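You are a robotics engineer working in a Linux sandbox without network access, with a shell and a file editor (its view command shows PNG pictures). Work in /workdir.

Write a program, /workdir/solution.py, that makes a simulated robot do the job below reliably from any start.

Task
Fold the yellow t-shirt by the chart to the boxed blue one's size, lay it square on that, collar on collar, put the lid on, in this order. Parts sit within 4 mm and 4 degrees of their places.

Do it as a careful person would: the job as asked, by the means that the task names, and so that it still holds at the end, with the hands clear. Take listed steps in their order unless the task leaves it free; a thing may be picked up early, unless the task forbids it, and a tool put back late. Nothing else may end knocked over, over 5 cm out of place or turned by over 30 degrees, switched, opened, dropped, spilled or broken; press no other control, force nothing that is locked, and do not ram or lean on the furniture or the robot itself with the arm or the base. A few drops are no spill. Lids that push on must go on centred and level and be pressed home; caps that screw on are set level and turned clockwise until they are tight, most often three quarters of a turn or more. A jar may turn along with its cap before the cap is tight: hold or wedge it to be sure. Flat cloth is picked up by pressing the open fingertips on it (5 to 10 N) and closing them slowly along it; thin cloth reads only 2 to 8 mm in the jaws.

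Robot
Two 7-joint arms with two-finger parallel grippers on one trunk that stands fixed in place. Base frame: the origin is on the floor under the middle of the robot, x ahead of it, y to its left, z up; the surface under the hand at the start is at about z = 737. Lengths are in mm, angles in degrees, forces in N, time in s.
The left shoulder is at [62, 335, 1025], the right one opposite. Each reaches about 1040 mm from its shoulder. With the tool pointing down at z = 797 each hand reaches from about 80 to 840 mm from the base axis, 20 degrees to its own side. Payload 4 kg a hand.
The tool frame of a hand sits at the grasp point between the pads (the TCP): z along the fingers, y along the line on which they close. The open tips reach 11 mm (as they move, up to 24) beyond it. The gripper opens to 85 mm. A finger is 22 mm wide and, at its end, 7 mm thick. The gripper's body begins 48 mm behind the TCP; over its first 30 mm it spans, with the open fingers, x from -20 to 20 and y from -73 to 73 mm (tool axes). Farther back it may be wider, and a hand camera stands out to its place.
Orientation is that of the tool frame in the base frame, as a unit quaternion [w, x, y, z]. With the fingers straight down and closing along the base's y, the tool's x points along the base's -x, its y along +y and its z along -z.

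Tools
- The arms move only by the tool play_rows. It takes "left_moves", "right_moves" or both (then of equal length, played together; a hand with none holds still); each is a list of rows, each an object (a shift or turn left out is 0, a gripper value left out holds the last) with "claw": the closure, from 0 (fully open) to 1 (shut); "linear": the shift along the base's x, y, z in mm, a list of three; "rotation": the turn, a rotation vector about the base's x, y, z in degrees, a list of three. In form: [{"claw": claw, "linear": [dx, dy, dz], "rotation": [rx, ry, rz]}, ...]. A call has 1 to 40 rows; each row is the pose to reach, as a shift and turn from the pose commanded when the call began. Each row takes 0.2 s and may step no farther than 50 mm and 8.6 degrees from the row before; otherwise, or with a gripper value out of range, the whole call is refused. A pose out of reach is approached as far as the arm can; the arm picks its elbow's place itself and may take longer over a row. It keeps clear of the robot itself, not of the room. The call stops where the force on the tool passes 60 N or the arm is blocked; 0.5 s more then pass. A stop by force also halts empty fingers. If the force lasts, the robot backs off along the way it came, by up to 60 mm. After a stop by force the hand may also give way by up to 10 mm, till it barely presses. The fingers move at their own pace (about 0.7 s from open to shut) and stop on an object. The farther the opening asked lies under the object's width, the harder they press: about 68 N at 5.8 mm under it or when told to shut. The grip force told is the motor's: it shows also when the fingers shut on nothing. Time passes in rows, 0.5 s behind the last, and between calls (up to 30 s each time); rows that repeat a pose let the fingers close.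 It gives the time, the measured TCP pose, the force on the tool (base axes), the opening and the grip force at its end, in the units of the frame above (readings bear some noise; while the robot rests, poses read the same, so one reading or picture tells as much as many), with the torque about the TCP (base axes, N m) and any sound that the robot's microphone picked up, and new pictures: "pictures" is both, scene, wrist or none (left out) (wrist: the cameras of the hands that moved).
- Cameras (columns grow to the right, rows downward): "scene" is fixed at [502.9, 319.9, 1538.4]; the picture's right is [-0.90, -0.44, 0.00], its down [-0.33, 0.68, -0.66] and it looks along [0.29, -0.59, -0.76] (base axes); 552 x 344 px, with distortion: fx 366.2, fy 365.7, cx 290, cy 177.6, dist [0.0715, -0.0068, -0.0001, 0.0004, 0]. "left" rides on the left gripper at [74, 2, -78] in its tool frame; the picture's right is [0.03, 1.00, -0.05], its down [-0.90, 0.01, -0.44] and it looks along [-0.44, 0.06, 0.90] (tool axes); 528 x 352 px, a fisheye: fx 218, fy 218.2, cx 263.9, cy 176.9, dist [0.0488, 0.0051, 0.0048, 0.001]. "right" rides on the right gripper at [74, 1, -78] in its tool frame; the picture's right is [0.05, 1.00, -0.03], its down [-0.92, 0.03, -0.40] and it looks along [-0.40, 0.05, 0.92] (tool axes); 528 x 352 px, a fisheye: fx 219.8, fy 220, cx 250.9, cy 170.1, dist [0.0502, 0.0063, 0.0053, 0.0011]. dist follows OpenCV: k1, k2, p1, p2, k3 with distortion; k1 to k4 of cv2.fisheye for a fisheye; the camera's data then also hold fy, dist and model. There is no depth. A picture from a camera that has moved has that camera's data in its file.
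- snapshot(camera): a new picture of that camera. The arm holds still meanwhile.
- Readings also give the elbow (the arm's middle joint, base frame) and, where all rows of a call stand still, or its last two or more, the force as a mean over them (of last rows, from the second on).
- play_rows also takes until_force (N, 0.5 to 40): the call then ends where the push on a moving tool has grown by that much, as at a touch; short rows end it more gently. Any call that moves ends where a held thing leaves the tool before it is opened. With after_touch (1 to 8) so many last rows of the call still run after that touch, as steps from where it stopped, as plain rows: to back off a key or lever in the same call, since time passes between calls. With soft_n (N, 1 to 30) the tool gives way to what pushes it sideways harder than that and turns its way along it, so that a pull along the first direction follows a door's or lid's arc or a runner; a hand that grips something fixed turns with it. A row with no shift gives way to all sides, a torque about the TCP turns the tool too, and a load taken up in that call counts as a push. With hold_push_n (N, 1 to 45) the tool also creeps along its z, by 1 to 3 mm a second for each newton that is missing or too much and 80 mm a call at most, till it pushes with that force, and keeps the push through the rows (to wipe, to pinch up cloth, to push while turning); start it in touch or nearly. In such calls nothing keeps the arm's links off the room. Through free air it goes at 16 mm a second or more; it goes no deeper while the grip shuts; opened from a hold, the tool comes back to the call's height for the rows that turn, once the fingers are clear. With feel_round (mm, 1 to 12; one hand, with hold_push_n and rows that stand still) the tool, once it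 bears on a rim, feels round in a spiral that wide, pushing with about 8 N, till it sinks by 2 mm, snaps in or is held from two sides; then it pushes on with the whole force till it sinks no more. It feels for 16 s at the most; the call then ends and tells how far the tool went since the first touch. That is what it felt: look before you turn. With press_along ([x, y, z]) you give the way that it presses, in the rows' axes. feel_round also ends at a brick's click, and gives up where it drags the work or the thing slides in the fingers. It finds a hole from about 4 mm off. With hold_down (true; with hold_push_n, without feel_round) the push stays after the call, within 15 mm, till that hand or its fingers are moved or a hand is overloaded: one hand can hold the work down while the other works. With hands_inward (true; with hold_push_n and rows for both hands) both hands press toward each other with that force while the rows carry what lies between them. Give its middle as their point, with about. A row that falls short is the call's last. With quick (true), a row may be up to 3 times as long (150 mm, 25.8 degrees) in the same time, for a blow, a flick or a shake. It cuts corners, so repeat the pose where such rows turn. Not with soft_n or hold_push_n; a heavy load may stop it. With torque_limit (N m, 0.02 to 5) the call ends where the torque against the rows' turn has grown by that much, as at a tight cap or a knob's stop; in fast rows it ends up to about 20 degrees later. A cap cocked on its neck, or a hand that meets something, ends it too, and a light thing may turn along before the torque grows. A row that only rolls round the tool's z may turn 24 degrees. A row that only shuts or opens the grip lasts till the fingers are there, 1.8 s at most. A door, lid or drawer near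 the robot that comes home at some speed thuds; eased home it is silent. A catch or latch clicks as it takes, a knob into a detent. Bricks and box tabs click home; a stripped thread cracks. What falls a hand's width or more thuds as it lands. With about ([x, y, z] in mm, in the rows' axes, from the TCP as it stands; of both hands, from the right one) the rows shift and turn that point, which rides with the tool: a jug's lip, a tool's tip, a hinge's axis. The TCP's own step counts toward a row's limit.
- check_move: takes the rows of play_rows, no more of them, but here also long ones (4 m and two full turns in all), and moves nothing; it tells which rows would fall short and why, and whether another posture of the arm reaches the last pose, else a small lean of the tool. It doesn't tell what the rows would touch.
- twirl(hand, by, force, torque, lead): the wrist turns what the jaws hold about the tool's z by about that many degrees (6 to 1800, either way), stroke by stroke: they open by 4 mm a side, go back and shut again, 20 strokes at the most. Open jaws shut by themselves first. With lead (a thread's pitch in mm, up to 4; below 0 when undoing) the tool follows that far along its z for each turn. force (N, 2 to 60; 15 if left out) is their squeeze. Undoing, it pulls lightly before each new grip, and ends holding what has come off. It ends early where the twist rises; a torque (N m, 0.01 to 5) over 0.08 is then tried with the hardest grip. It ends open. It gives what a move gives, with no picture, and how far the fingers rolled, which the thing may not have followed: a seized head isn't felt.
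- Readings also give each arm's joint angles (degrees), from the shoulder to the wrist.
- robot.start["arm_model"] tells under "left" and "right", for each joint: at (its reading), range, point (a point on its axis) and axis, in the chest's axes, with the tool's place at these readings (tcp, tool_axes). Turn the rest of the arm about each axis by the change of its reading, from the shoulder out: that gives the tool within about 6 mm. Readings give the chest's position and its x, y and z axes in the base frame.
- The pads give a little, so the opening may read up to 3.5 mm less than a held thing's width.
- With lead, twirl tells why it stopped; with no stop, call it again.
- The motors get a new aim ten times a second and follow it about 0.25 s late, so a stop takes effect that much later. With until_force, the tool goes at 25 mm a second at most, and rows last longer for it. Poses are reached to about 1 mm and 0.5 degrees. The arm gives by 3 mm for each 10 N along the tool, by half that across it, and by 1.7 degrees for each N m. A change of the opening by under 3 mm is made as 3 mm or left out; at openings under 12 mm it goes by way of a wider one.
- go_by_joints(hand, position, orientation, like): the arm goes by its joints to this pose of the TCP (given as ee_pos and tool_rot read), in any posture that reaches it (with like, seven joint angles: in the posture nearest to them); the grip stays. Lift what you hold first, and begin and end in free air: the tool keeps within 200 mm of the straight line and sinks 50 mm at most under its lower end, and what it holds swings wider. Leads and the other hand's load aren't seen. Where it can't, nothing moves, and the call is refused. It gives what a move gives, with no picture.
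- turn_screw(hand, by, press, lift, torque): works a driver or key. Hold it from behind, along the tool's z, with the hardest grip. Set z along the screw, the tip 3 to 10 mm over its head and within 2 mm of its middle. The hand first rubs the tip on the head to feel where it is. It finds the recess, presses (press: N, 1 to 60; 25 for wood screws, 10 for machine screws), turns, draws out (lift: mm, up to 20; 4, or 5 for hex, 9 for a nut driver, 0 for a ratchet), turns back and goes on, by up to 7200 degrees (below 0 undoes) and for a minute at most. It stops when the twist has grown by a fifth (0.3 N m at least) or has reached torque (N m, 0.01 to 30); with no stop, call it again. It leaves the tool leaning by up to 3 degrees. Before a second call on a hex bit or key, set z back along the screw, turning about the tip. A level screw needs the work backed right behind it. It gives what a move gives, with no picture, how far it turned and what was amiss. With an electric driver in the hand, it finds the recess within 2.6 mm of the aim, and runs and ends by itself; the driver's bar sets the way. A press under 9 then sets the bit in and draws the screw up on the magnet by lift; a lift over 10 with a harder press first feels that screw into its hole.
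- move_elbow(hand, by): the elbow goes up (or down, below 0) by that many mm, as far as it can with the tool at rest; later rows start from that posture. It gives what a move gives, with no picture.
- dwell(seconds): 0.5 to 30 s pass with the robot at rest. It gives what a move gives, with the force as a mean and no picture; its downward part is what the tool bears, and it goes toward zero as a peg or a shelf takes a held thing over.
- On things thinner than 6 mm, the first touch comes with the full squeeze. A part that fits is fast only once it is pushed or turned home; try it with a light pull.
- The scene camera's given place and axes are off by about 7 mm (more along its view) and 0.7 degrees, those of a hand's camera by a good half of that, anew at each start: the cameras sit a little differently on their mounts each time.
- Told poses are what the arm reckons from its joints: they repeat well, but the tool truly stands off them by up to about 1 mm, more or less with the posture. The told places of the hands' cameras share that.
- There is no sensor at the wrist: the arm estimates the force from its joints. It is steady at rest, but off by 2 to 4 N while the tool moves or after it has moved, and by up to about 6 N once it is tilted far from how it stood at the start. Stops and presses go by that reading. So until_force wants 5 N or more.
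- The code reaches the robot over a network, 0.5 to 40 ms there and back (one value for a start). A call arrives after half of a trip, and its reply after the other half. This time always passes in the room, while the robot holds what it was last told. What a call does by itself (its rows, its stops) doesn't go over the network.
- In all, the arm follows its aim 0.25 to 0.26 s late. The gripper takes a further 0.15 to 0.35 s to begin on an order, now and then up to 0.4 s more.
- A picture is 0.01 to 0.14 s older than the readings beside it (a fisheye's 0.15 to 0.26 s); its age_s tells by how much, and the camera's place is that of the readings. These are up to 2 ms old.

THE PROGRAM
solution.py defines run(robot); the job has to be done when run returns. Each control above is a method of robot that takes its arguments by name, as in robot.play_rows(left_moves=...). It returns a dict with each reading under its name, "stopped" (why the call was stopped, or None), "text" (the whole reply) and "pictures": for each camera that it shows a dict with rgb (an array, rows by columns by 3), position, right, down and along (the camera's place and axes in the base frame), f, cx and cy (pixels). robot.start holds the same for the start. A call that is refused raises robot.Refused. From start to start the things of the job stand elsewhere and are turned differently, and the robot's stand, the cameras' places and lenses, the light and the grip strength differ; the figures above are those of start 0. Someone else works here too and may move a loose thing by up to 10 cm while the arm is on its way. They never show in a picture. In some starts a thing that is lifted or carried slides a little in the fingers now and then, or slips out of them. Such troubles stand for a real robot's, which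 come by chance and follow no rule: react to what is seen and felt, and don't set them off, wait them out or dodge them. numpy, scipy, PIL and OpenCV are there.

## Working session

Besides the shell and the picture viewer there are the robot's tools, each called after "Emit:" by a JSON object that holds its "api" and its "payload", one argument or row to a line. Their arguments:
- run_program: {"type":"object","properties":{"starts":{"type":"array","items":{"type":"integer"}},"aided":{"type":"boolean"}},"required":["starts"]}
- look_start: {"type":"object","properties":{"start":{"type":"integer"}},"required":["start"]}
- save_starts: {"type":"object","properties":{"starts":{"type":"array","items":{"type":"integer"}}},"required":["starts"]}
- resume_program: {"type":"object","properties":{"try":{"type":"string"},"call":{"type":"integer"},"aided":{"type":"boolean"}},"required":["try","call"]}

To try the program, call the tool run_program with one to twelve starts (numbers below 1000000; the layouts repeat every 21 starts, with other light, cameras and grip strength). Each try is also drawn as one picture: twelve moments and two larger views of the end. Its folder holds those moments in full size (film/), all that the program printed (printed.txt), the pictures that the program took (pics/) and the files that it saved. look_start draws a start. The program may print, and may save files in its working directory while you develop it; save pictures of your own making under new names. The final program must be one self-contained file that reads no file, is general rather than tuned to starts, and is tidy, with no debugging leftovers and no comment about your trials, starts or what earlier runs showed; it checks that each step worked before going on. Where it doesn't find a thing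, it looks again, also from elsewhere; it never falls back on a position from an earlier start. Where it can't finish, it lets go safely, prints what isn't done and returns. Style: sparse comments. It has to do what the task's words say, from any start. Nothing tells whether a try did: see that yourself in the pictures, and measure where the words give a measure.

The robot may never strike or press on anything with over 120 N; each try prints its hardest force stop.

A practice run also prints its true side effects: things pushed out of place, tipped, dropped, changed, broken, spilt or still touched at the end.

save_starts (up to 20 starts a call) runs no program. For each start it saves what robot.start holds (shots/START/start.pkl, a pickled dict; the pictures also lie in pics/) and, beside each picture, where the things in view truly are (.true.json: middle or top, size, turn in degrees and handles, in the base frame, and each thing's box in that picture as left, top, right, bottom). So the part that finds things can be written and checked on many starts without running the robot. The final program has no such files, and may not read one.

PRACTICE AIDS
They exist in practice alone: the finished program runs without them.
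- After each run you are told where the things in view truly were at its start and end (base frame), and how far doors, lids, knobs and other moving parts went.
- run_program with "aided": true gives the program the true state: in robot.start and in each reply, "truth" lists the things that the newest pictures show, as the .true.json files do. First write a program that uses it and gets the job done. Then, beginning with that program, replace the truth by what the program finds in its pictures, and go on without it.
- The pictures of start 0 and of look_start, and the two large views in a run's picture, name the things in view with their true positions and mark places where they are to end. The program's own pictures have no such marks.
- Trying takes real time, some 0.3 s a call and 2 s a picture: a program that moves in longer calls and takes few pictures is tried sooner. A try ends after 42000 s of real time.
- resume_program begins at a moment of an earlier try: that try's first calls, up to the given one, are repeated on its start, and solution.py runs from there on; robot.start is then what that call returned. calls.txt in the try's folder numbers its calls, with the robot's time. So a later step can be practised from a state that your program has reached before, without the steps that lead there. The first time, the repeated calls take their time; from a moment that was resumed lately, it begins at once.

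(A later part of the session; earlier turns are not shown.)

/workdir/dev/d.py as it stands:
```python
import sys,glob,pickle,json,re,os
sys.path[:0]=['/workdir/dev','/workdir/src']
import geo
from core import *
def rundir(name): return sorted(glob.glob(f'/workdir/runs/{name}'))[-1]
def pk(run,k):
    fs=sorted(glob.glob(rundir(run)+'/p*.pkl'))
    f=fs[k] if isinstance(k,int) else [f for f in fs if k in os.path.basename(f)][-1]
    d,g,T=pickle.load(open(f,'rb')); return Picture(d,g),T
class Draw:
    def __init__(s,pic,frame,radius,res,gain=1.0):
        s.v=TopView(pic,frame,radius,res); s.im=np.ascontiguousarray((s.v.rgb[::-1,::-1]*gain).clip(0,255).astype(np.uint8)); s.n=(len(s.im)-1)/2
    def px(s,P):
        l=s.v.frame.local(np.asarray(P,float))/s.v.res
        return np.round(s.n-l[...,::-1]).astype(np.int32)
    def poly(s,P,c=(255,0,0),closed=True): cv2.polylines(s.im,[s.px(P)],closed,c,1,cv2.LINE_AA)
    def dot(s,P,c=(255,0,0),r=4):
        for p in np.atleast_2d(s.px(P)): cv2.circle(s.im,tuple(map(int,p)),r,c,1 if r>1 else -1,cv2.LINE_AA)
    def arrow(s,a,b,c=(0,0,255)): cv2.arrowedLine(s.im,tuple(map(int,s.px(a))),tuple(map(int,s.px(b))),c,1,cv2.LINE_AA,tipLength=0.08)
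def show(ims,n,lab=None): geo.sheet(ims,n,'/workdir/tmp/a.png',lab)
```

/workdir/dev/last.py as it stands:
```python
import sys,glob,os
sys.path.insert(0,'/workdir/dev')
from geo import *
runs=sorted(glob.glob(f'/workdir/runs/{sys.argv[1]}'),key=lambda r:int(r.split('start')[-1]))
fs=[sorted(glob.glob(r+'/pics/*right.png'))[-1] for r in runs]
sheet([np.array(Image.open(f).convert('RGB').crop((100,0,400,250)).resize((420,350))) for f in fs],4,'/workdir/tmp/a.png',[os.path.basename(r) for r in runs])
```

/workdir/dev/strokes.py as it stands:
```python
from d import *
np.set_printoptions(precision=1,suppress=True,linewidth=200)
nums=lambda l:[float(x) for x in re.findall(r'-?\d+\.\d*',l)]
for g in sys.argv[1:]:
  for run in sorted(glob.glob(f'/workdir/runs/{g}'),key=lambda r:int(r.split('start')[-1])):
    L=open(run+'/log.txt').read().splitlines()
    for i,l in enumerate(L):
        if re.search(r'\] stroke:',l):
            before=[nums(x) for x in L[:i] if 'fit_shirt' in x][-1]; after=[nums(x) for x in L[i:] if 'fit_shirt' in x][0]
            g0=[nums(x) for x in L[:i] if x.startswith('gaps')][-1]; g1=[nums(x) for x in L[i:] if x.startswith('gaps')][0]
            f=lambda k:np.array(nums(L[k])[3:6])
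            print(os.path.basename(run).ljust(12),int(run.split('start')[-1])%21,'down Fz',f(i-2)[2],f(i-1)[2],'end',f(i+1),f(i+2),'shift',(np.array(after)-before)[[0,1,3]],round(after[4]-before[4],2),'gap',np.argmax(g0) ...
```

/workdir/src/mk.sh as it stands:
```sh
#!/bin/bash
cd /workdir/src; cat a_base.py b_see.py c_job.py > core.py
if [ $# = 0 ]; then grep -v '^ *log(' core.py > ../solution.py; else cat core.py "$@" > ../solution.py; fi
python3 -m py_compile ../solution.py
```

```bash
cd /workdir; python3 dev/strokes.py '034_*'; python3 dev/last.py '034_*'
```

```text
034_start26  5 down Fz 4.2 1.0 end [0.9 0.2 4.2] [-0.2  0.7  0.7] shift [2.  0.8 0. ] 0.0 gap 4 105.6 -> 4 6.9
034_start27  6 down Fz 1.1 2.7 end [ 0.1  0.6 -0.4] [-0.4 -1.1  3.3] shift [-1.   1.1  0.3] -0.01 gap 0 88.1 -> 0 13.4
034_start31  10 down Fz 3.3 3.5 end [-0.8  0.9 -1.8] [-0.1 -0.2  4.4] shift [ 7.5  6.7 -0.7] -0.02 gap 2 65.3 -> 2 21.8
034_start31  10 down Fz 1.2 4.0 end [ 0.1  0.2 -1.4] [ 0.8 -0.8  3.8] shift [-0.6  0.1  0.1] 0.0 gap 2 21.8 -> 3 9.0
034_start32  11 down Fz 3.0 0.1 end [-4.  -1.2  2.9] [-1.7 -0.3 -0.7] shift [-3.4 -4.5  0.6] -0.02 gap 4 88.1 -> 4 14.9
034_start34  13 down Fz 3.2 -0.6 end [-1.   1.7  3.7] [-0.3  0.1 -0.1] shift [-0.6 -2.2  0.5] 0.0 gap 4 68.1 -> 0 3.5
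034_start39  18 down Fz 1.4 -0.9 end [ 0.4 -0.6  2. ] [-0.4  1.4 -1.3] shift [ 0.6 -1.7  0.3] 0.0 gap 4 94.0 -> 4 9.6
034_start41  20 down Fz 4.0 -1.3 end [ 5.3 -0.9  5.3] [ 2.   1.7 -2. ] shift [-2.1  2.7  0.5] 0.0 gap 2 66.1 -> 4 4.0
034_start43  1 down Fz 1.5 2.2 end [ 1.8 -0.3 -0.1] [-1.1  0.   1.9] shift [ 0.2 -0.5  0. ] 0.0 gap 0 108.1 -> 0 12.3
034_start44  2 down Fz -0.3 2.5 end [-0.9  1.5 -0.1] [-0.1  0.   2.9] shift [-0.2  0.  -1. ] 0.0 gap 7 35.9 -> 3 6.3
034_start48  6 down Fz -0.4 3.0 end [-0.1  0.1 -0.6] [-2.6 -0.3  3.4] shift [ 1.1  1.2 -0.5] 0.0 gap 0 87.7 -> 0 9.5
034_start57  15 down Fz 0.2 3.7 end [-1.7  1.1 -0.3] [0.2 0.5 3.6] shift [ 1.4 -1.8  1.7] 0.0 gap 7 34.4 -> 6 12.4
034_start59  17 down Fz 3.9 0.9 end [0.  0.  4.2] [-0.9 -0.8  1.4] shift [ 1.7 -5.5  0.4] -0.01 gap 6 11.4 -> 7 9.1
```

View /workdir/tmp/a.png

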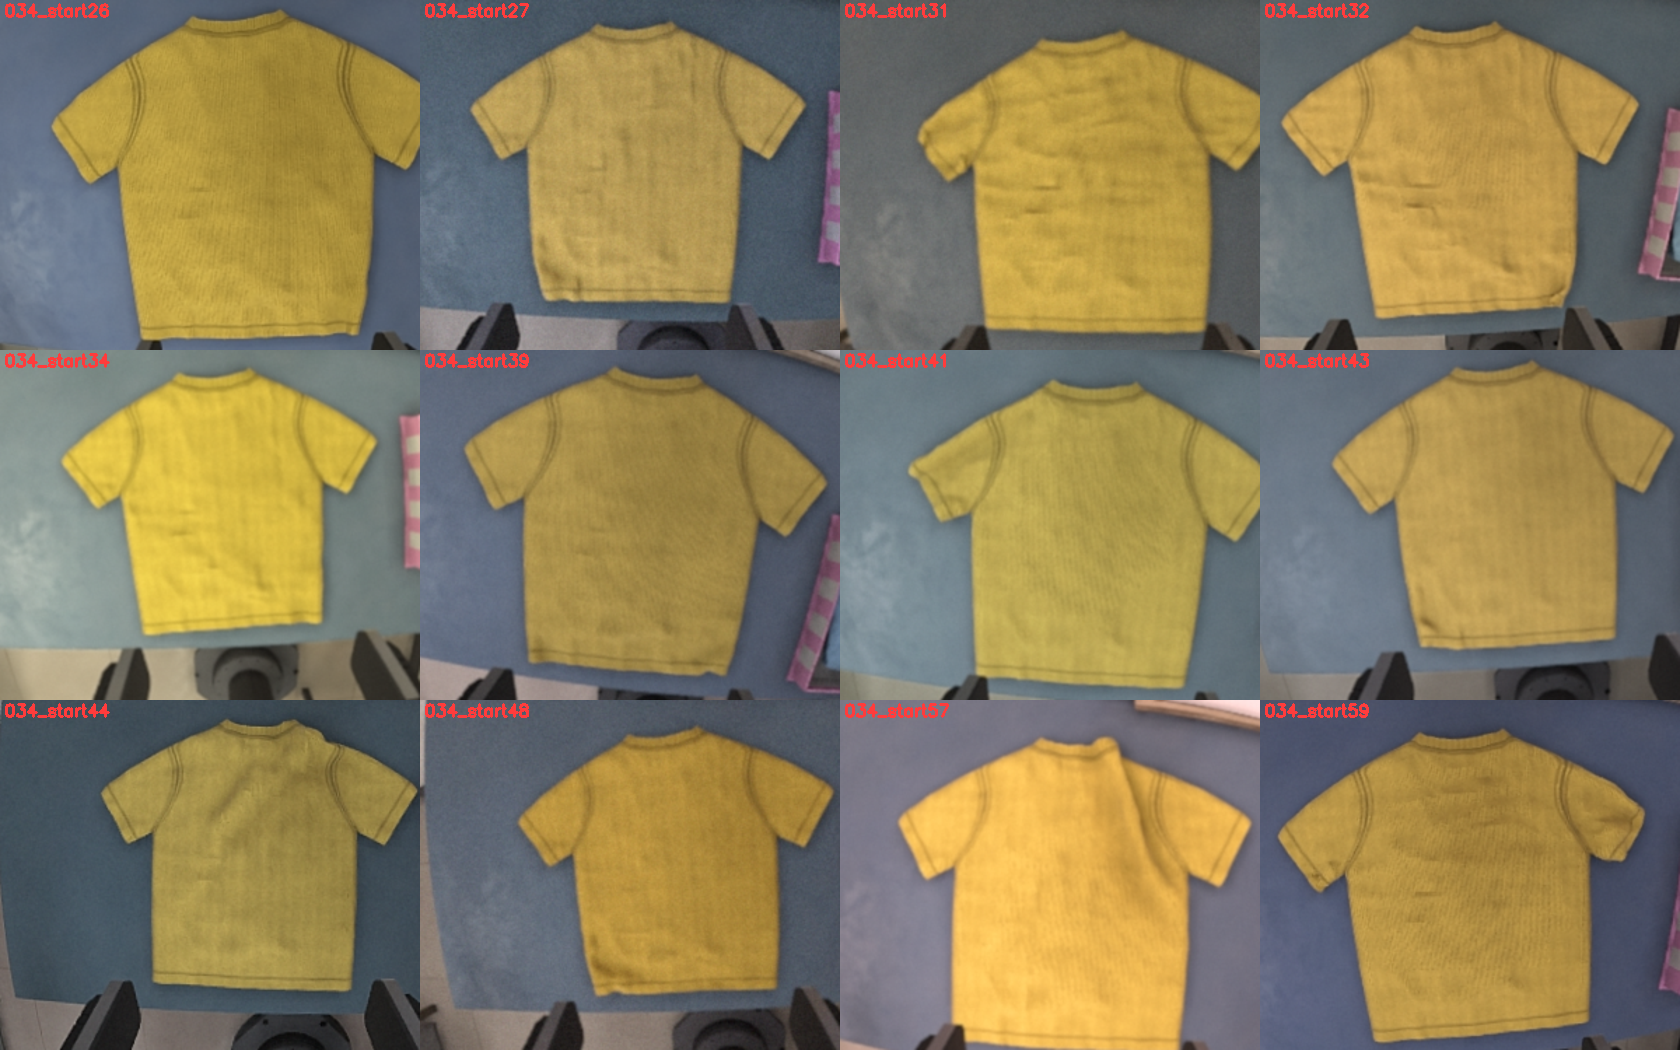

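```bash
cd /workdir && ls && ls src dev && cat mk.sh && wc -l src/*.py && cat src/a_base.py
```

```text
__pycache__
dev
pics
runs
shots
solution.py
src
start0
tmp
dev:
acc.py
after.py
col.py
d.py
e1.py
e2.py
e3.py
e4.py
e5.py
e6.py
e7.py
e8.py
e9.py
ev.py
geo.py
hang.py
hang2.py
last.py
lib0.py
nud.py
pics.py
rep.py
strip.py
strokes.py
t_inhand.py
t_moved.py
t_plan.py
t_see.py
top.py
v1.py
watch.py

src:
a_base.py
b_see.py
c_job.py
core.py
dbg.py
ed.py
mk.sh
old
res.py
t1.py
t2.py
t3.py
t4.py
t5.pycat: mk.sh: No such file or directory
```

```bash
cd /workdir && cat src/b_see.py
```

```text
# ---------------------------------------------------------------- pictures

class Picture:
    """A camera's picture and data; `clear` marks the pixels that its own gripper does not hide."""

    def __init__(self, data, gripper=None):
        self.data, self.rgb = data, np.asarray(data["rgb"], np.float32)
        self.position = np.array(data["position"], float)
        self.axes = np.array([data["right"], data["down"], data["along"]], float)
        self.clear = np.ones(self.rgb.shape[:2], np.uint8)
        if gripper:
            self.hide(*gripper)
            rows, columns = np.indices(self.clear.shape)
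            off_axis = np.hypot(rows - data["cy"], columns - data["cx"]) / self.clear.shape[1]
            # The dark grey gripper sets the white balance.
            grey = self.rgb[ndimage.binary_erosion(self.clear == 0, iterations=6) & (off_axis < 0.39)]
            grey = grey[grey.sum(1) <= np.median(grey.sum(1))].mean(0) + 6
            self.rgb = self.rgb * (grey.mean() / grey)
            self.clear[off_axis > 0.48] = 0

    def hide(self, p, R, opening):
        gap = opening / 2
        blocks = ((13, gap - 4, gap + 10, -24, tip_reach(opening)), (18, gap - 4, gap + 24, -42, -24),
                  (22, 0, 70, -70, -50))
        for half_x, y0, y1, z0, z1 in blocks:
            block = np.mgrid[-half_x:half_x:4j, y0:y1:4j, z0:z1:4j].reshape(3, -1).T
            for side in (1, -1):
                outline = cv2.convexHull(self.project(p + R.apply(block * (1, side, 1))).astype(np.int32))
                cv2.fillConvexPoly(self.clear, outline, 0)

    def project(self, points):
        x, y, z = np.moveaxis((points - self.position) @ self.axes.T, -1, 0)
        k = self.data["dist"]
        if self.data["model"] == "fisheye":
            r = np.hypot(x, y) + 1e-9
            angle = np.arctan2(r, z)
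            scale = angle * np.polyval([*k[::-1], 1], angle ** 2) / r
            x, y = x * scale, y * scale
        else:
            x, y = x / np.maximum(z, 1), y / np.maximum(z, 1)
            r2 = np.minimum(x * x + y * y, 4)
            scale = 1 + r2 * (k[0] + r2 * (k[1] + r2 * k[4]))
            x, y = (x * scale + 2 * k[2] * x * y + k[3] * (r2 + 2 * x * x),
                    y * scale + 2 * k[3] * x * y + k[2] * (r2 + 2 * y * y))
        return np.stack([self.data["f"] * x + self.data["cx"], self.data["fy"] * y + self.data["cy"]], -1)


class Colours:
    """What a picture shows at a 2D array of points, as log colour ratios."""

    def __init__(self, picture, points):
        pixels = np.clip(picture.project(points), -9, 9999).astype(np.float32)
        self.rgb = cv2.remap(picture.rgb, pixels, None, cv2.INTER_LINEAR)
        r, g, b = np.moveaxis(np.log(self.rgb + 10), -1, 0)
        self.light, self.blueness, self.pinkness = g, b - r, (np.minimum(r, b + 0.1) - g).clip(0)
        self.yellow = (np.minimum(r, g) - b > 0.3) & (r - g < 0.45) & (self.rgb[..., 1] > 35)
        self.pink = (self.pinkness > 0.15) & (self.rgb[..., 0] > 50)
        self.seen = (cv2.remap(picture.clear, pixels, None, cv2.INTER_NEAREST) > 0) | self.yellow | self.pink


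class TopView(Colours):
    """A picture redrawn as seen from above on a frame's plane; rows go along u, columns along v."""

    def __init__(self, picture, frame, radius, res):
        self.picture, self.frame, self.res = picture, frame, res
        steps = np.arange(-(radius // res), radius // res + 1) * res
        self.u, self.v = np.meshgrid(steps, steps, indexing="ij")
        self.points = frame(self.u, self.v)
        super().__init__(picture, self.points)

    def depth(self, mask):
        return ndimage.distance_transform_edt(mask) * self.res

    def blob(self, mask):
        """The largest patch of the mask, without holes."""
        labels, count = ndimage.label(ndimage.binary_opening(ndimage.binary_closing(mask, iterations=2), iterations=2))
        if not count:
            return labels > 0
        return ndimage.binary_fill_holes(labels == 1 + np.bincount(labels.ravel())[1:].argmax())

    def match(self, image, shape, yaws):
        """Where the pattern shape(u, v) best fits the image."""
        best = -np.inf, None
        for yaw in yaws:
            kernel = shape(*np.moveaxis(Frame(self.frame.origin, yaw).local(self.points), -1, 0)).astype(np.float32)
            margin = min(min(i.min(), len(kernel) - 1 - i.max()) for i in np.nonzero(kernel))
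            kernel = kernel[margin:len(kernel) - margin, margin:len(kernel) - margin] / kernel[kernel > 0].sum()
            score = cv2.filter2D(image.astype(np.float32), -1, kernel, borderType=cv2.BORDER_CONSTANT)
            if score.max() > best[0]:
                best = score.max(), Frame(self.points.reshape(-1, 3)[score.argmax()], yaw)
        return best[1]


# Half of a flat t-shirt's outline, from the middle of the hem: hem corner, armpit, cuff, cuff, collar.
HALF_SHIRT = np.array([(0, 136), (209, 136), (192, 174), (268, 219), (361, 46)], float)
SHIRT = np.vstack([HALF_SHIRT, (350, 0), HALF_SHIRT[::-1] * (1, -1)])
# Points of that outline, and how far the cloth may fall short of each. A small tuck opens when its side is folded.
SHIRT_MARKS = np.array([(0, 136, 35), (70, 136, 11), (245, 205, 11), (361, 46, 11)], float)
SHIRT_MIDDLE = 180.0


def along_outline(corners, step=2.0):
    sides = zip(corners, np.roll(corners, -1, 0))
    return np.vstack([np.linspace(a, b, int(np.linalg.norm(b - a) / step) + 1, endpoint=False) for a, b in sides])


def inside(corners, u, v):
    result = np.zeros(np.shape(u), bool)
    for (u0, v0), (u1, v1) in zip(corners, np.roll(corners, -1, 0)):
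        if v0 != v1:
            result ^= ((v0 > v) != (v1 > v)) & (u < u0 + (v - v0) * (u1 - u0) / (v1 - v0))
    return result


class Cloth:
    """The yellow cloth as one picture shows it."""

    def __init__(self, picture, frame, radius=380):
        self.picture = picture
        self.view = view = TopView(picture, frame, radius, 2.0)
        self.mask = view.blob(view.yellow)
        self.area = self.mask.sum() * view.res ** 2
        border = self.mask & ~ndimage.binary_erosion(self.mask)
        in_sight = border & ndimage.binary_erosion(view.seen, iterations=2)
        self.whole = in_sight.sum() > 0.9 * border.sum()
        self.points, self.outline = view.points[self.mask], view.points[in_sight]

    def gap(self, points):
        """How far each point lies from the cloth."""
        return cKDTree(self.points[:, :2]).query(points[..., :2])[0]

    def room(self, points):
        """How far each point lies from the box and the lid."""
        pink = self.view.points[ndimage.binary_opening(self.view.pink)]
        return np.minimum(cKDTree(pink[:, :2]).query(points[..., :2])[0], 300)

    def has_moved(self, picture):
        points = Cloth(picture, self.view.frame).points
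        rays = picture.position - points
        gaps = self.gap(np.array([points + height * rays / rays[:, 2:] for height in range(-10, 51, 10)]))
        return (gaps.min(0) > 12).sum() > 200

    def fit_shirt(self, expected=None):
        """The frame at the hem's middle and the scale of the flat shirt that fits most of the outline."""
        guesses = [expected] if expected else []
        view = TopView(self.picture, self.view.frame, 420, 7.0)
        evidence = view.yellow - 0.2 * view.seen
        for first in range(-80, 80, 20):
            middle = view.match(evidence, lambda u, v: inside(SHIRT, u + SHIRT_MIDDLE, v), range(first, first + 20, 5))
            guesses.append(middle.moved(-SHIRT_MIDDLE))
        model, outline = cKDTree(along_outline(SHIRT, 1.0)), self.outline[::3]

        def error(x, guess):
            return np.r_[model.query(guess.moved(*x[:3]).local(outline) / (1 + x[3] / 100))[0], [x[3] / 3] * 20]

        fits = []
        for guess in guesses:
            x = np.zeros(4)
            for spread in (12, 6, 3):
                fit = least_squares(error, x, args=(guess,), loss="arctan", f_scale=spread, x_scale=10, max_nfev=30)
                x = fit.x
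            fits.append((fit.cost - len(outline) * (guess is expected), guess.moved(*x[:3]), 1 + x[3] / 100))
        return min(fits, key=lambda fit: fit[0])[1:]

    def fit_rectangle(self):
        return fit_rectangle(self.outline, self.view.frame.yaw)


def beyond(frame, size, points):
    """How far each point lies outside a rectangle."""
    return (np.abs(frame.local(points)) - np.asarray(size) / 2).max(-1)


def fit_rectangle(outline, yaw):
    """The frame, turned near yaw, and the length and width of the rectangle that fits an outline."""
    centre, _, angle = cv2.minAreaRect(outline[:, :2].astype(np.float32))
    guess = Frame(at(centre, outline[0, 2]), yaw + wrap(angle - yaw, 90))
    x = np.r_[0, 0, 0, np.ptp(guess.local(outline), axis=0) - 6]
    x = least_squares(lambda x: beyond(guess.moved(*x[:3]), x[3:], outline), x, loss="cauchy", f_scale=4).x
    return guess.moved(*x[:3]), x[3:] + 2


def fit_edges(picture, frame, size, spots):
    """Fit the four lines of a rectangle's sides to where pink begins on the way outward.

    Returns the frame, the size and the share of the spots along the sides that agree."""
    spots, size = np.r_[-spots, spots], np.array(size, float)
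    for reach in (18, 6, 4):
        across = np.arange(-reach - 4, reach + 4.1, 0.5)
        rows, offsets = [], []
        for k in range(4):
            side, half = frame.moved(turn=90 * k), size[k % 2] / 2
            strips = [Colours(picture, side(*np.meshgrid(half + across, spots + d))) for d in (-3, -1, 1, 3)]
            pinkness = np.mean([strip.pinkness for strip in strips], 0)
            step = ndimage.gaussian_filter1d(pinkness, 2.5, axis=1, order=1)[:, 8:-8]
            for spot, line, seen in zip(spots, step, strips[1].seen):
                i = line.argmax()
                if line[i] > 0.005 and seen[i + 2:i + 15].all():
                    rows.append([*heading(90 * k)[:2], -np.radians(spot), (1 - k % 2) / 2, k % 2 / 2])
                    offsets.append(across[i + 8])
        if len(rows) < len(spots):
            return frame, size, 0.0
        rows = np.array(rows)
        fit = least_squares(lambda x: np.r_[rows @ x - offsets, x / 100], np.zeros(5), loss="soft_l1", f_scale=0.5)
        frame, size = frame.moved(*fit.x[:3]), size + fit.x[3:]
    return frame, size, (np.abs(fit.fun[:-5]) < 1.5).sum() / (4 * len(spots))


def search(view, evidence, shape):
    """The rough frame of a pattern that is symmetric in u and v."""
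    coarse = TopView(view.picture, view.frame, 480, 6.0)
    evidence = cv2.resize(evidence.astype(np.float32), coarse.u.shape, interpolation=cv2.INTER_AREA)
    return coarse.match(evidence, lambda u, v: shape(np.abs(u), np.abs(v)), range(-90, 90, 4))


def lengthwise(frame, size, yaw):
    """The frame turned along the longer side, the way nearer to yaw."""
    return Frame(frame.origin, yaw + wrap(frame.yaw + 90 * np.argmax(size) - yaw, 180))


def find_box(picture, frame):
    """The frame of the box's rim, or None."""
    def rim(u, v):
        out = np.maximum(u - 103, v - 91)
        return (1 - (out / 11) ** 2).clip(0) - 0.2 * (out < -15)

    view = TopView(picture, frame, 482, 2.0)
    ridge = ndimage.white_tophat(ndimage.gaussian_filter(view.pinkness, 0.7), 7) * (view.rgb[..., 0] > 40)
    guess = search(view, ((ridge - 0.04) / 0.08).clip(0, 1), rim)
    box, size, support = fit_edges(picture, guess, BOX_INSIDE, np.arange(16, 73, 8))
    if support > 0.55 and np.abs(np.sort(size)[::-1] / BOX_INSIDE - 1).max() < 0.16:
        return lengthwise(box, size, frame.yaw)
    return None


def fit_ribbon(picture, guess):
    """The frame of the ribbon's cross, or None, and the ribbon's width."""
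    cross, widths, support = fit_edges(picture, guess, (16, 16), np.arange(40, 89, 6))
    return cross if support > 0.4 and np.abs(widths - 16).max() < 6 else None, widths.mean()


def find_lid(picture, frame):
    """The frame of the ribbon's cross on the lid, or None."""
    def top(u, v):
        out, ribbon = np.maximum(u - 110, v - 98), np.minimum(u, v) < 8
        return (out < 0) * (1 - 5.0 * ribbon)

    view = TopView(picture, frame, 482, 2.0)
    lid, _ = fit_ribbon(picture, search(view, view.pink, top))
    if not lid:
        return None
    strip = np.meshgrid(np.arange(30.0, 150), (-60, -40, -20, 20, 40, 60))
    runs = [np.cumprod(Colours(picture, lid.moved(turn=90 * k)(*strip)).pink.mean(0) > 0.4).sum() for k in range(4)]
    return lengthwise(lid, np.minimum(runs[:2], runs[2:]), frame.yaw)


def find_pile(picture, box):
    """The blue shirt's frame, with u toward its collar, and its size; None if the box shows none."""
    view = TopView(picture, box.moved(height=PILE_HEIGHT - RIM_HEIGHT - 5), 120, 1.5)
    within = beyond(view.frame, (204, 180), view.points) < 0
    blueness = ndimage.gaussian_filter(view.blueness, 1)
    paper, blue = np.percentile(blueness[within], (12, 65))
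    if blue - paper < 0.12:
        return None
    mask = view.blob(within & (blueness > (paper + blue) / 2))
    pile, size = fit_rectangle(view.points[mask & ~ndimage.binary_erosion(mask)], box.yaw)
    u, v = np.moveaxis(pile.local(view.points), -1, 0)
    seams = ndimage.black_tophat(ndimage.gaussian_filter(view.light, 1), 15)
    far, near = (seams[(view.depth(mask) > 12) & (np.abs(v) < 45) & (s * u > 30)].mean() for s in (1, -1))
    return pile.moved(turn=180 * (near > 1.3 * far)), size


def find_edge(picture, frame):
    """A frame on the table's near edge, with u onto the table; looked for on the robot's side of the given frame."""
    best = 0.0, None
    across, along = np.meshgrid(np.arange(-220.0, 60), np.arange(-300.0, 301, 4))
    for turn in np.arange(-14, 14.1, 0.5):
        colours = Colours(picture, frame.moved(turn=turn)(across, along))
        bare = ndimage.binary_erosion(colours.seen & ~colours.yellow & ~colours.pink, np.ones((3, 17)))
        step = ndimage.gaussian_filter1d(colours.blueness, 2, axis=1, order=1)
        score = (np.tanh(step / 0.04) * bare).sum(0) / (bare.sum(0) + 30)
        if score.max() > best[0]:
            best = score.max(), frame.moved(turn=turn).moved(across[0, score.argmax()])
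    return best[1] if best[0] > 0.15 else None
```

```bash
cd /workdir/src && cat mk.sh && wc -l *.py && cat a_base.py && cat ../dev/d.py && cat dbg.py
```

```text
#!/bin/bash
cd /workdir/src; cat a_base.py b_see.py c_job.py > core.py
if [ $# = 0 ]; then grep -v '^ *log(' core.py > ../solution.py; else cat core.py "$@" > ../solution.py; fi
python3 -m py_compile ../solution.py
   310 a_base.py
   286 b_see.py
   503 c_job.py
  1099 core.py
    54 dbg.py
     8 ed.py
    23 res.py
    19 t1.py
     5 t2.py
    25 t3.py
    30 t4.py
     3 t5.py
  2365 total
"""Fold the yellow t-shirt, lay it on the blue one in the gift box and put the lid on."""
from itertools import product
from typing import NamedTuple

import cv2
import numpy as np
from scipy import ndimage
from scipy.optimize import least_squares
from scipy.spatial import cKDTree
from scipy.spatial.transform import Rotation as Rot

UP = np.array([0.0, 0.0, 1.0])
SIDE = {"left": 1, "right": -1}
OTHER = {"left": "right", "right": "left"}
SHOULDER = {hand: np.array([60.0, 330.0 * s, 1025.0]) for hand, s in SIDE.items()}
UPPER_ARM, FOREARM, WRIST_TO_TIP = 421.0, 314.0, 334.0
WRIST_NEAREST, WRIST_REACH = 290.0, 712.0
ROUGH_TABLE_Z = 737.0
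PILE_HEIGHT, RIM_HEIGHT, LID_HEIGHT = 26.0, 41.0, 75.0
BOX_INSIDE = (201.0, 177.0)
OVERHANG = 48.0
LAY_SHIFT = 4.0
LID_LIFT = 98.0
PULL_STEPS = 5


class Trouble(Exception):
    """A step that could not be done."""


# ---------------------------------------------------------------- geometry

def unit(v):
    return np.asarray(v, float) / np.linalg.norm(v)


def heading(yaw):
    return np.array([np.cos(np.radians(yaw)), np.sin(np.radians(yaw)), 0.0])


def azimuth(v):
    return np.degrees(np.arctan2(v[1], v[0]))


def wrap(angle, period=360.0):
    return (angle + period / 2) % period - period / 2


def at(p, z):
    return np.array([p[0], p[1], z], float)


class Frame:
    """A place on a level plane, with u along its yaw and v to the left of that."""

    def __init__(self, origin, yaw=0.0):
        self.origin, self.yaw = np.array(origin, float), float(yaw)
        self.u, self.v = heading(yaw), heading(yaw + 90)

    def __call__(self, u=0.0, v=0.0, height=0.0):
        return self.origin + np.multiply.outer(u, self.u) + np.multiply.outer(v, self.v) + height * UP

    def local(self, p):
        return np.stack([(p - self.origin) @ self.u, (p - self.origin) @ self.v], -1)

    def moved(self, u=0.0, v=0.0, turn=0.0, height=0.0):
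        return Frame(self(u, v, height), self.yaw + turn)

    def near(self, other, shift, turn=180):
        return np.linalg.norm(self.local(other.origin)) < shift and abs(wrap(self.yaw - other.yaw, 180)) < turn


def tool(yaw, pitch=0.0, roll=0.0):
    """Fingers down, camera toward yaw; pitch swings the tips toward yaw, roll toward yaw + 90."""
    angles = np.stack(np.broadcast_arrays(yaw, roll, -pitch), -1)
    return Rot.from_euler("ZXY", angles, degrees=True) * Rot.from_euler("x", 180, degrees=True)


def tip_reach(opening):
    return np.sqrt(57.0 ** 2 - (opening / 2 - 6) ** 2) - 32.7


def tips_at(p, R, opening=0.0):
    """TCP pose that puts the middle of the fingertips at p."""
    return p - R.apply([0, 0, tip_reach(opening)]), R


def tips_of(p, R):
    return p + R.apply([0, 0, tip_reach(0)])


def wrist_of(p, R):
    return tips_of(p, R) - R.apply([0, 0, WRIST_TO_TIP])


def tips_on(p, R, opening=0.0):
    """TCP pose that puts the fingertips over p with their lowest edge at its height."""
    x, y, _ = R.as_matrix().T
    return tips_at(p + (11 * abs(x[2]) + (opening / 2 + 7) * abs(y[2])) * UP, R, opening)


def fold_path(grip, way, radius, pull, lift, landing):
    """Points that draw grip back by pull, carry it over a crease that lies radius along way, and slide on."""
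    angle = np.linspace(0, np.pi, 11)
    along = np.r_[np.linspace(0, -pull, PULL_STEPS, endpoint=False), radius * (1 - np.cos(angle)) - pull]
    height = np.r_[0, [lift] * (PULL_STEPS - 1), np.linspace(lift, landing, 11) + 0.73 * radius * np.sin(angle)]
    points = grip + np.outer(along, way) + np.outer(height, UP)
    return np.vstack([points, points[-1] + 35 * way])


# ---------------------------------------------------------------- arms

def arm_balls(hand, tip, R):
    """For each fingertip pose: balls that cover the arm, and how far the elbow and the wrist are strained."""
    x, _, z = R.as_matrix().transpose(2, 0, 1)
    wrist = tip - WRIST_TO_TIP * z
    span = np.linalg.norm(wrist - SHOULDER[hand], axis=1, keepdims=True)
    line = (wrist - SHOULDER[hand]) / span
    along = np.minimum((span ** 2 + UPPER_ARM ** 2 - FOREARM ** 2) / (2 * span), UPPER_ARM - 1)
    up = UP - line * line[:, 2:]
    up /= np.linalg.norm(up, axis=1, keepdims=True)
    elbow = SHOULDER[hand] + along * line + np.sqrt(UPPER_ARM ** 2 - along ** 2) * up
    parts = ((20, 0, 20), (100, 0, 48), (160, -12, 52), (220, 0, 46), (280, 0, 48), (102, 78, 28), (225, 60, 42))
    balls = [(tip - back * z + out * x, radius) for back, out, radius in parts]
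    balls += [(wrist + s * (elbow - wrist), 52) for s in np.linspace(0, 1, 6)]
    bend = np.degrees((np.cross(z, wrist - elbow) * np.cross(line, up)).sum(1) / FOREARM)
    strain = np.hypot((span - span.clip(WRIST_NEAREST, WRIST_REACH))[:, 0] / 6, (18 - bend).clip(0) / 14)
    return np.stack([c for c, _ in balls], 1), np.array([r for _, r in balls]), strain


def easy_pitch(hand, points, yaw, wish=0):
    """The pitch near wish with which the fingertips reach the points and 50 mm over them, and its cost."""
    pitches = np.arange(-20, 50)
    R = tool(yaw, pitches)
    strain = np.max([arm_balls(hand, p + rise * UP, R)[2] for p in points for rise in (0, 50)], 0)
    cost = np.hypot(strain, (pitches - wish) / 40)
    return pitches[cost.argmin()], cost.min()


def leaning(hand, tip, yaw, roll):
    """Pose with the fingertips at tip, as near to that roll as the arm comfortably gets."""
    rolls = np.arange(-30, 50)
    cost = np.hypot(arm_balls(hand, tip, tool(yaw, 0, rolls))[2], (rolls - roll) / 10)
    return tips_at(tip, tool(yaw, 0, rolls[cost.argmin()]))


def way_in(hand):
    """Offsets by which a hand comes down on its work, from its own side."""
    return np.array([(-30, 70 * SIDE[hand], 120), (0, 0, 60)], float)


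class Track(NamedTuple):
    """Fingertip points, with the wished (pitch, roll) at evenly spread nodes and how many degrees each may give."""
    points: np.ndarray
    yaw: float
    tilts: list
    give: list

    def rotations(self, x):
        nodes = np.array(self.tilts) + np.array(self.give) * x.reshape(-1, 2)
        places = np.linspace(0, len(nodes) - 1, len(self.points))
        return tool(self.yaw, *(np.interp(places, range(len(nodes)), tilt) for tilt in nodes.T))


def plan_tracks(tracks, margin):
    """The cost and the poses of hand -> Track, tilted so as to stay in reach with the arms that far apart."""
    sizes = [2 * len(tracks[hand].tilts) for hand in SIDE]

    def rotations(x):
        return {hand: tracks[hand].rotations(part) for hand, part in zip(SIDE, np.split(x, sizes[:1]))}

    def error(x):
        arms = []
        for hand, R in rotations(x).items():
            points = tracks[hand].points
            tips = np.vstack([points[0] + way_in(hand), points, points[-1] + 50 * UP])
            arms.append(arm_balls(hand, tips, R[np.r_[0, 0, :len(points), -1]]))
        (left, radii, strain_left), (right, _, strain_right) = arms
        gaps = np.linalg.norm(left[:, :, None] - right[:, None], axis=-1) - radii[:, None] - radii
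        changes = [np.diff(part.reshape(-1, 2), axis=0).ravel() for part in np.split(x, sizes[:1])]
        return np.concatenate([x, *changes, strain_left, strain_right, (margin - gaps.min((1, 2))).clip(0) / 15])

    guesses = [np.repeat(pitches, sizes) * np.resize([1, 0], sum(sizes)) for pitches in ((0, 0), (0.4, 1.1), (1.1, 0.4))]
    best = min((least_squares(error, x, ftol=1e-3, max_nfev=30) for x in guesses), key=lambda fit: fit.cost)
    return best.cost, {hand: list(map(tips_on, tracks[hand].points, R)) for hand, R in rotations(best.x).items()}


def forward(model, joints):
    R, t, points = np.eye(3), np.zeros(3), []
    for angle, zero, point, axis in zip(joints, model["at"], model["point"], model["axis"]):
        points.append(R @ point + t)
        turn = cv2.Rodrigues(np.radians(angle - zero) * np.array(axis))[0]
        R, t = R @ turn, t + R @ (point - turn @ point)
    return R @ model["tcp"] + t, R @ np.array(model["tool_axes"]).T, points


class Arms:
    """Moves the hands through absolute poses and keeps the latest readings."""

    def __init__(self, robot):
        self.robot, self.now = robot, dict(robot.start)
        self.aim = {hand: self.pose(hand) for hand in SIDE}
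        self.shut = {hand: False for hand in SIDE}
        self.camera_error = {hand: np.zeros(3) for hand in SIDE}

    def call(self, name, **args):
        reply = getattr(self.robot, name)(**args)
        self.now.update(reply)
        return reply

    def pose(self, hand):
        return np.array(self.now[hand + "_ee_pos"], float), Rot.from_quat(np.roll(self.now[hand + "_tool_rot"], -1))

    def opening(self, hand):
        return self.now[hand + "_opening"]

    def holds(self, hand):
        return self.shut[hand] and self.opening(hand) > 0.1

    def move(self, paths, step=45.0, **options):
        """paths: hand -> [(position, rotation[, opening])], played together; None keeps the value before.

        Returns why the move stopped early, or None."""
        rows, turn_step = {hand: [self.aim[hand]] for hand in paths}, min(step / 4, 8)
        for k in range(max(map(len, paths.values()))):
            legs = {}
            for hand, path in paths.items():
                (p0, R0), (p, R, *grip) = rows[hand][-1][:2], path[min(k, len(path) - 1)]
                shift = np.zeros(3) if p is None else p - p0
                turn = np.zeros(3) if R is None else (R * R0.inv()).as_rotvec(degrees=True)
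                legs[hand] = p0, R0, shift, turn, grip
                if grip:
                    self.shut[hand] = grip == [0]
            count = max(max(np.linalg.norm(leg[2]) / step, np.linalg.norm(leg[3]) / turn_step) for leg in legs.values())
            for s in np.linspace(0, 1, int(count) + 2)[1:]:
                for hand, (p0, R0, shift, turn, grip) in legs.items():
                    rows[hand].append((p0 + s * shift, Rot.from_rotvec(s * turn, degrees=True) * R0, *grip))
        stopped = None
        for first in range(0, max(map(len, rows.values())) - 1, 40):
            parts = {hand: rows[hand][first:first + 41] for hand in paths}
            moves = {hand + "_moves": [self.row(part[0], *pose) for pose in part[1:]] for hand, part in parts.items()}
            stopped = self.call("play_rows", **moves, **options)["stopped"]
            self.aim.update({hand: part[-1][:2] for hand, part in parts.items()})
            if not stopped and any(np.linalg.norm(self.pose(hand)[0] - self.aim[hand][0]) > 12 for hand in paths):
                stopped = "a hand fell short"
            if stopped:
                self.aim.update({hand: self.pose(hand) for hand in paths})
                break
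        return stopped

    def go(self, paths, step=45.0):
        stopped = self.move(paths, step)
        if stopped:
            raise Trouble(stopped)

    def can_follow(self, paths):
        moves = {hand + "_moves": [self.row(self.aim[hand], *pose) for pose in path] for hand, path in paths.items()}
        return "fall short" not in self.robot.check_move(**moves)["text"]

    @staticmethod
    def row(start, p, R, opening=None):
        row = {"linear": (p - start[0]).tolist(), "rotation": (R * start[1].inv()).as_rotvec(degrees=True).tolist()}
        if opening is not None:
            row["claw"] = float(np.clip(1 - opening / 85, 0, 1))
        return row

    def swing(self, hand, p, yaw):
        """Path to p with the camera toward yaw, turning the way that unwinds the wrist."""
        p0, R0 = self.aim[hand]
        wound = azimuth(p0 - SHOULDER[hand]) - SIDE[hand] * self.now[hand + "_joint angles"][6]
        yaw0 = wound + wrap(azimuth(R0.apply([0, 1, 0])) + 90 - wound)
        return [(p0 + s * (p - p0), tool(yaw0 + s * (yaw - yaw0))) for s in (1 / 3, 2 / 3, 1)]

    def is_twisted(self, hand):
        joints = self.now[hand + "_joint angles"]
        return joints[5] < 0 or abs(joints[4]) > 100

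    def go_elbow_up(self, hand, p, R):
        model, chest = self.robot.start["arm_model"][hand], np.array(self.now["chest position"])
        line = unit(wrist_of(p, R) - SHOULDER[hand])
        normal = Rot.from_rotvec(-SIDE[hand] * np.radians(10) * line).apply(unit(np.cross(UP, line)))

        def error(joints):
            tcp, axes, points = forward(model, joints)
            return np.r_[tcp + chest - p, 100 * (axes - R.as_matrix()).ravel(), 0.3 * (points[3] - points[1]) @ normal]

        bounds = [-175, -126, -175, 2, -175, 0, -270], [175, 126, 175, 145, 175, 117, 270]
        fits = [least_squares(error, [-SIDE[hand] * azimuth(line), 45, 0, 80, 0, 60, roll], bounds=bounds, max_nfev=60)
                for roll in (-90, 90)]
        like = wrap(min(fits, key=lambda fit: fit.cost).x)
        try:
            self.call("go_by_joints", hand=hand, position=p.tolist(), orientation=np.roll(R.as_quat(), 1).tolist(),
                      like=like.tolist())
            self.aim[hand] = self.pose(hand)
        except self.robot.Refused:
            self.move({hand: [(p, R)]})

    def pictures(self, *cameras):
        self.call("dwell", seconds=0.5)
        return [self.picture(camera, self.call("snapshot", camera=camera)) for camera in cameras]

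    def picture(self, camera, reply):
        data = reply["pictures"][camera]
        if camera not in SIDE:
            return Picture(data)
        p, R = self.pose(camera)
        position = data["position"] - R.apply(self.camera_error[camera])
        return Picture({**data, "position": position}, (p, R, self.opening(camera)))


import sys,glob,pickle,json,re,os
sys.path[:0]=['/workdir/dev','/workdir/src']
import geo
from core import *
def rundir(name): return sorted(glob.glob(f'/workdir/runs/{name}'))[-1]
def pk(run,k):
    fs=sorted(glob.glob(rundir(run)+'/p*.pkl'))
    f=fs[k] if isinstance(k,int) else [f for f in fs if k in os.path.basename(f)][-1]
    d,g,T=pickle.load(open(f,'rb')); return Picture(d,g),T
class Draw:
    def __init__(s,pic,frame,radius,res,gain=1.0):
        s.v=TopView(pic,frame,radius,res); s.im=np.ascontiguousarray((s.v.rgb[::-1,::-1]*gain).clip(0,255).astype(np.uint8)); s.n=(len(s.im)-1)/2
    def px(s,P):
        l=s.v.frame.local(np.asarray(P,float))/s.v.res
        return np.round(s.n-l[...,::-1]).astype(np.int32)
    def poly(s,P,c=(255,0,0),closed=True): cv2.polylines(s.im,[s.px(P)],closed,c,1,cv2.LINE_AA)
    def dot(s,P,c=(255,0,0),r=4):
        for p in np.atleast_2d(s.px(P)): cv2.circle(s.im,tuple(map(int,p)),r,c,1 if r>1 else -1,cv2.LINE_AA)
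    def arrow(s,a,b,c=(0,0,255)): cv2.arrowedLine(s.im,tuple(map(int,s.px(a))),tuple(map(int,s.px(b))),c,1,cv2.LINE_AA,tipLength=0.08)
def show(ims,n,lab=None): geo.sheet(ims,n,'/workdir/tmp/a.png',lab)

# ---- development only
import time as _time, pickle as _pickle, json as _json
_T0 = _time.time(); _LOG = open("log.txt", "w"); TRUTH = {}; _N = [0]
def log(*a):
    import re
    print(re.sub(r"(\.\d\d)\d+", r"\1", " ".join(map(str, a))).replace("array", ""), file=_LOG, flush=True)
_call, _move, _picture = Arms.call, Arms.move, Arms.picture
def _c(self, name, **k):
    r = _call(self, name, **k); _N[0] += 1
    for t in r.get("truth", []) or []: TRUTH[t["name"].split()[0]] = t
    if name == "go_by_joints": log(f"#{_N[0]} JUMP", k["hand"], np.round(k["like"]), r[k["hand"] + "_joint angles"])
    if name == "snapshot" and r.get("truth"): log(f"#{_N[0]} snap {k}", [list(t.values())[1:] for t in r["truth"] if t["name"].startswith("yellow")], [(t["centre"], t["yaw"], t["tilt"]) for t in r["truth"] if "tilt" in t])
    return r
def _m(self, paths, step=45.0, **k):
    import sys
    s = _move(self, paths, step, **k); f = sys._getframe(1)
    if f.f_code.co_name == "go": f = f.f_back
    log(f"#{_N[0]} [{_time.time()-_T0:.0f}s t={self.now['t']:.1f}] {f.f_code.co_name}:{f.f_lineno} stop={s}")
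    if s and "force on the tool changed" not in s: log("   TEXT", [l for l in self.now["text"].splitlines() if "row" in l or "reach" in l or "left the" in l])
    for h in paths: log("      ", h, self.pose(h)[0], "F", self.now[h + "_ft_force"], "o", self.opening(h), self.now[h + "_gripper_force"], "q", np.round(self.now[h + "_joint angles"]).astype(int))
    return s
def _p(self, camera, reply):
    gripper = (*self.pose(camera), self.opening(camera)) if camera in SIDE else None
    r = _picture(self, camera, reply)
    _pickle.dump((r.data, gripper, dict(TRUTH)), open(f"p{_N[0]:03d}_{camera}.pkl", "wb"))
    return r
Arms.call, Arms.move, Arms.picture = _c, _m, _p

def tilt_of(R):
    y, r, p = (R * Rot.from_euler("x", 180, degrees=True)).as_euler("ZXY", degrees=True); return round(-p), round(r)
_can = Arms.can_follow
def _cf(self, paths):
    ok = _can(self, paths); _N[0] += 1; log(f"#{_N[0]} can", ok); return ok
Arms.can_follow = _cf
np.set_printoptions(precision=1, suppress=True, linewidth=200, legacy="1.25")
Frame.__repr__ = lambda f: f"F({f.origin}, {f.yaw:.1f})"
def _trace(owner, name):
    get, put = (owner.__getitem__, owner.__setitem__) if isinstance(owner, dict) else (lambda n: getattr(owner, n), lambda n, v: setattr(owner, n, v))
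    fn = get(name)
    def w(*a, **k):
        if owner is Job:
            log(f"#{_N[0]} >>> {name}")
            plain = lambda v: ("F", v.origin, v.yaw) if isinstance(v, Frame) else v
            _pickle.dump(({n: plain(v) for n, v in vars(a[0]).items() if n not in ("arms", "first", "lid_grip", "ribbon")}, a[0].arms.camera_error), open(f"state{_N[0]:03d}.pk", "wb"))
        try: r = fn(*a, **k)
        except Exception:
            import traceback; log("EXC", traceback.format_exc()); raise
        log(f"#{_N[0]} === {name} ->", r); return r
    put(name, w)
for _n in "find_box find_lid find_pile find_edge fit_ribbon".split(): _trace(globals(), _n)
for _n in "fit_shirt fit_rectangle has_moved".split(): _trace(Cloth, _n)
for _n in "survey calibrate spread stroke fold_side fold_hem slide pick_up clamp lay_in square_up grip_lid carry_lid put_lid_on".split():
    if hasattr(Job, _n): _trace(Job, _n)
```

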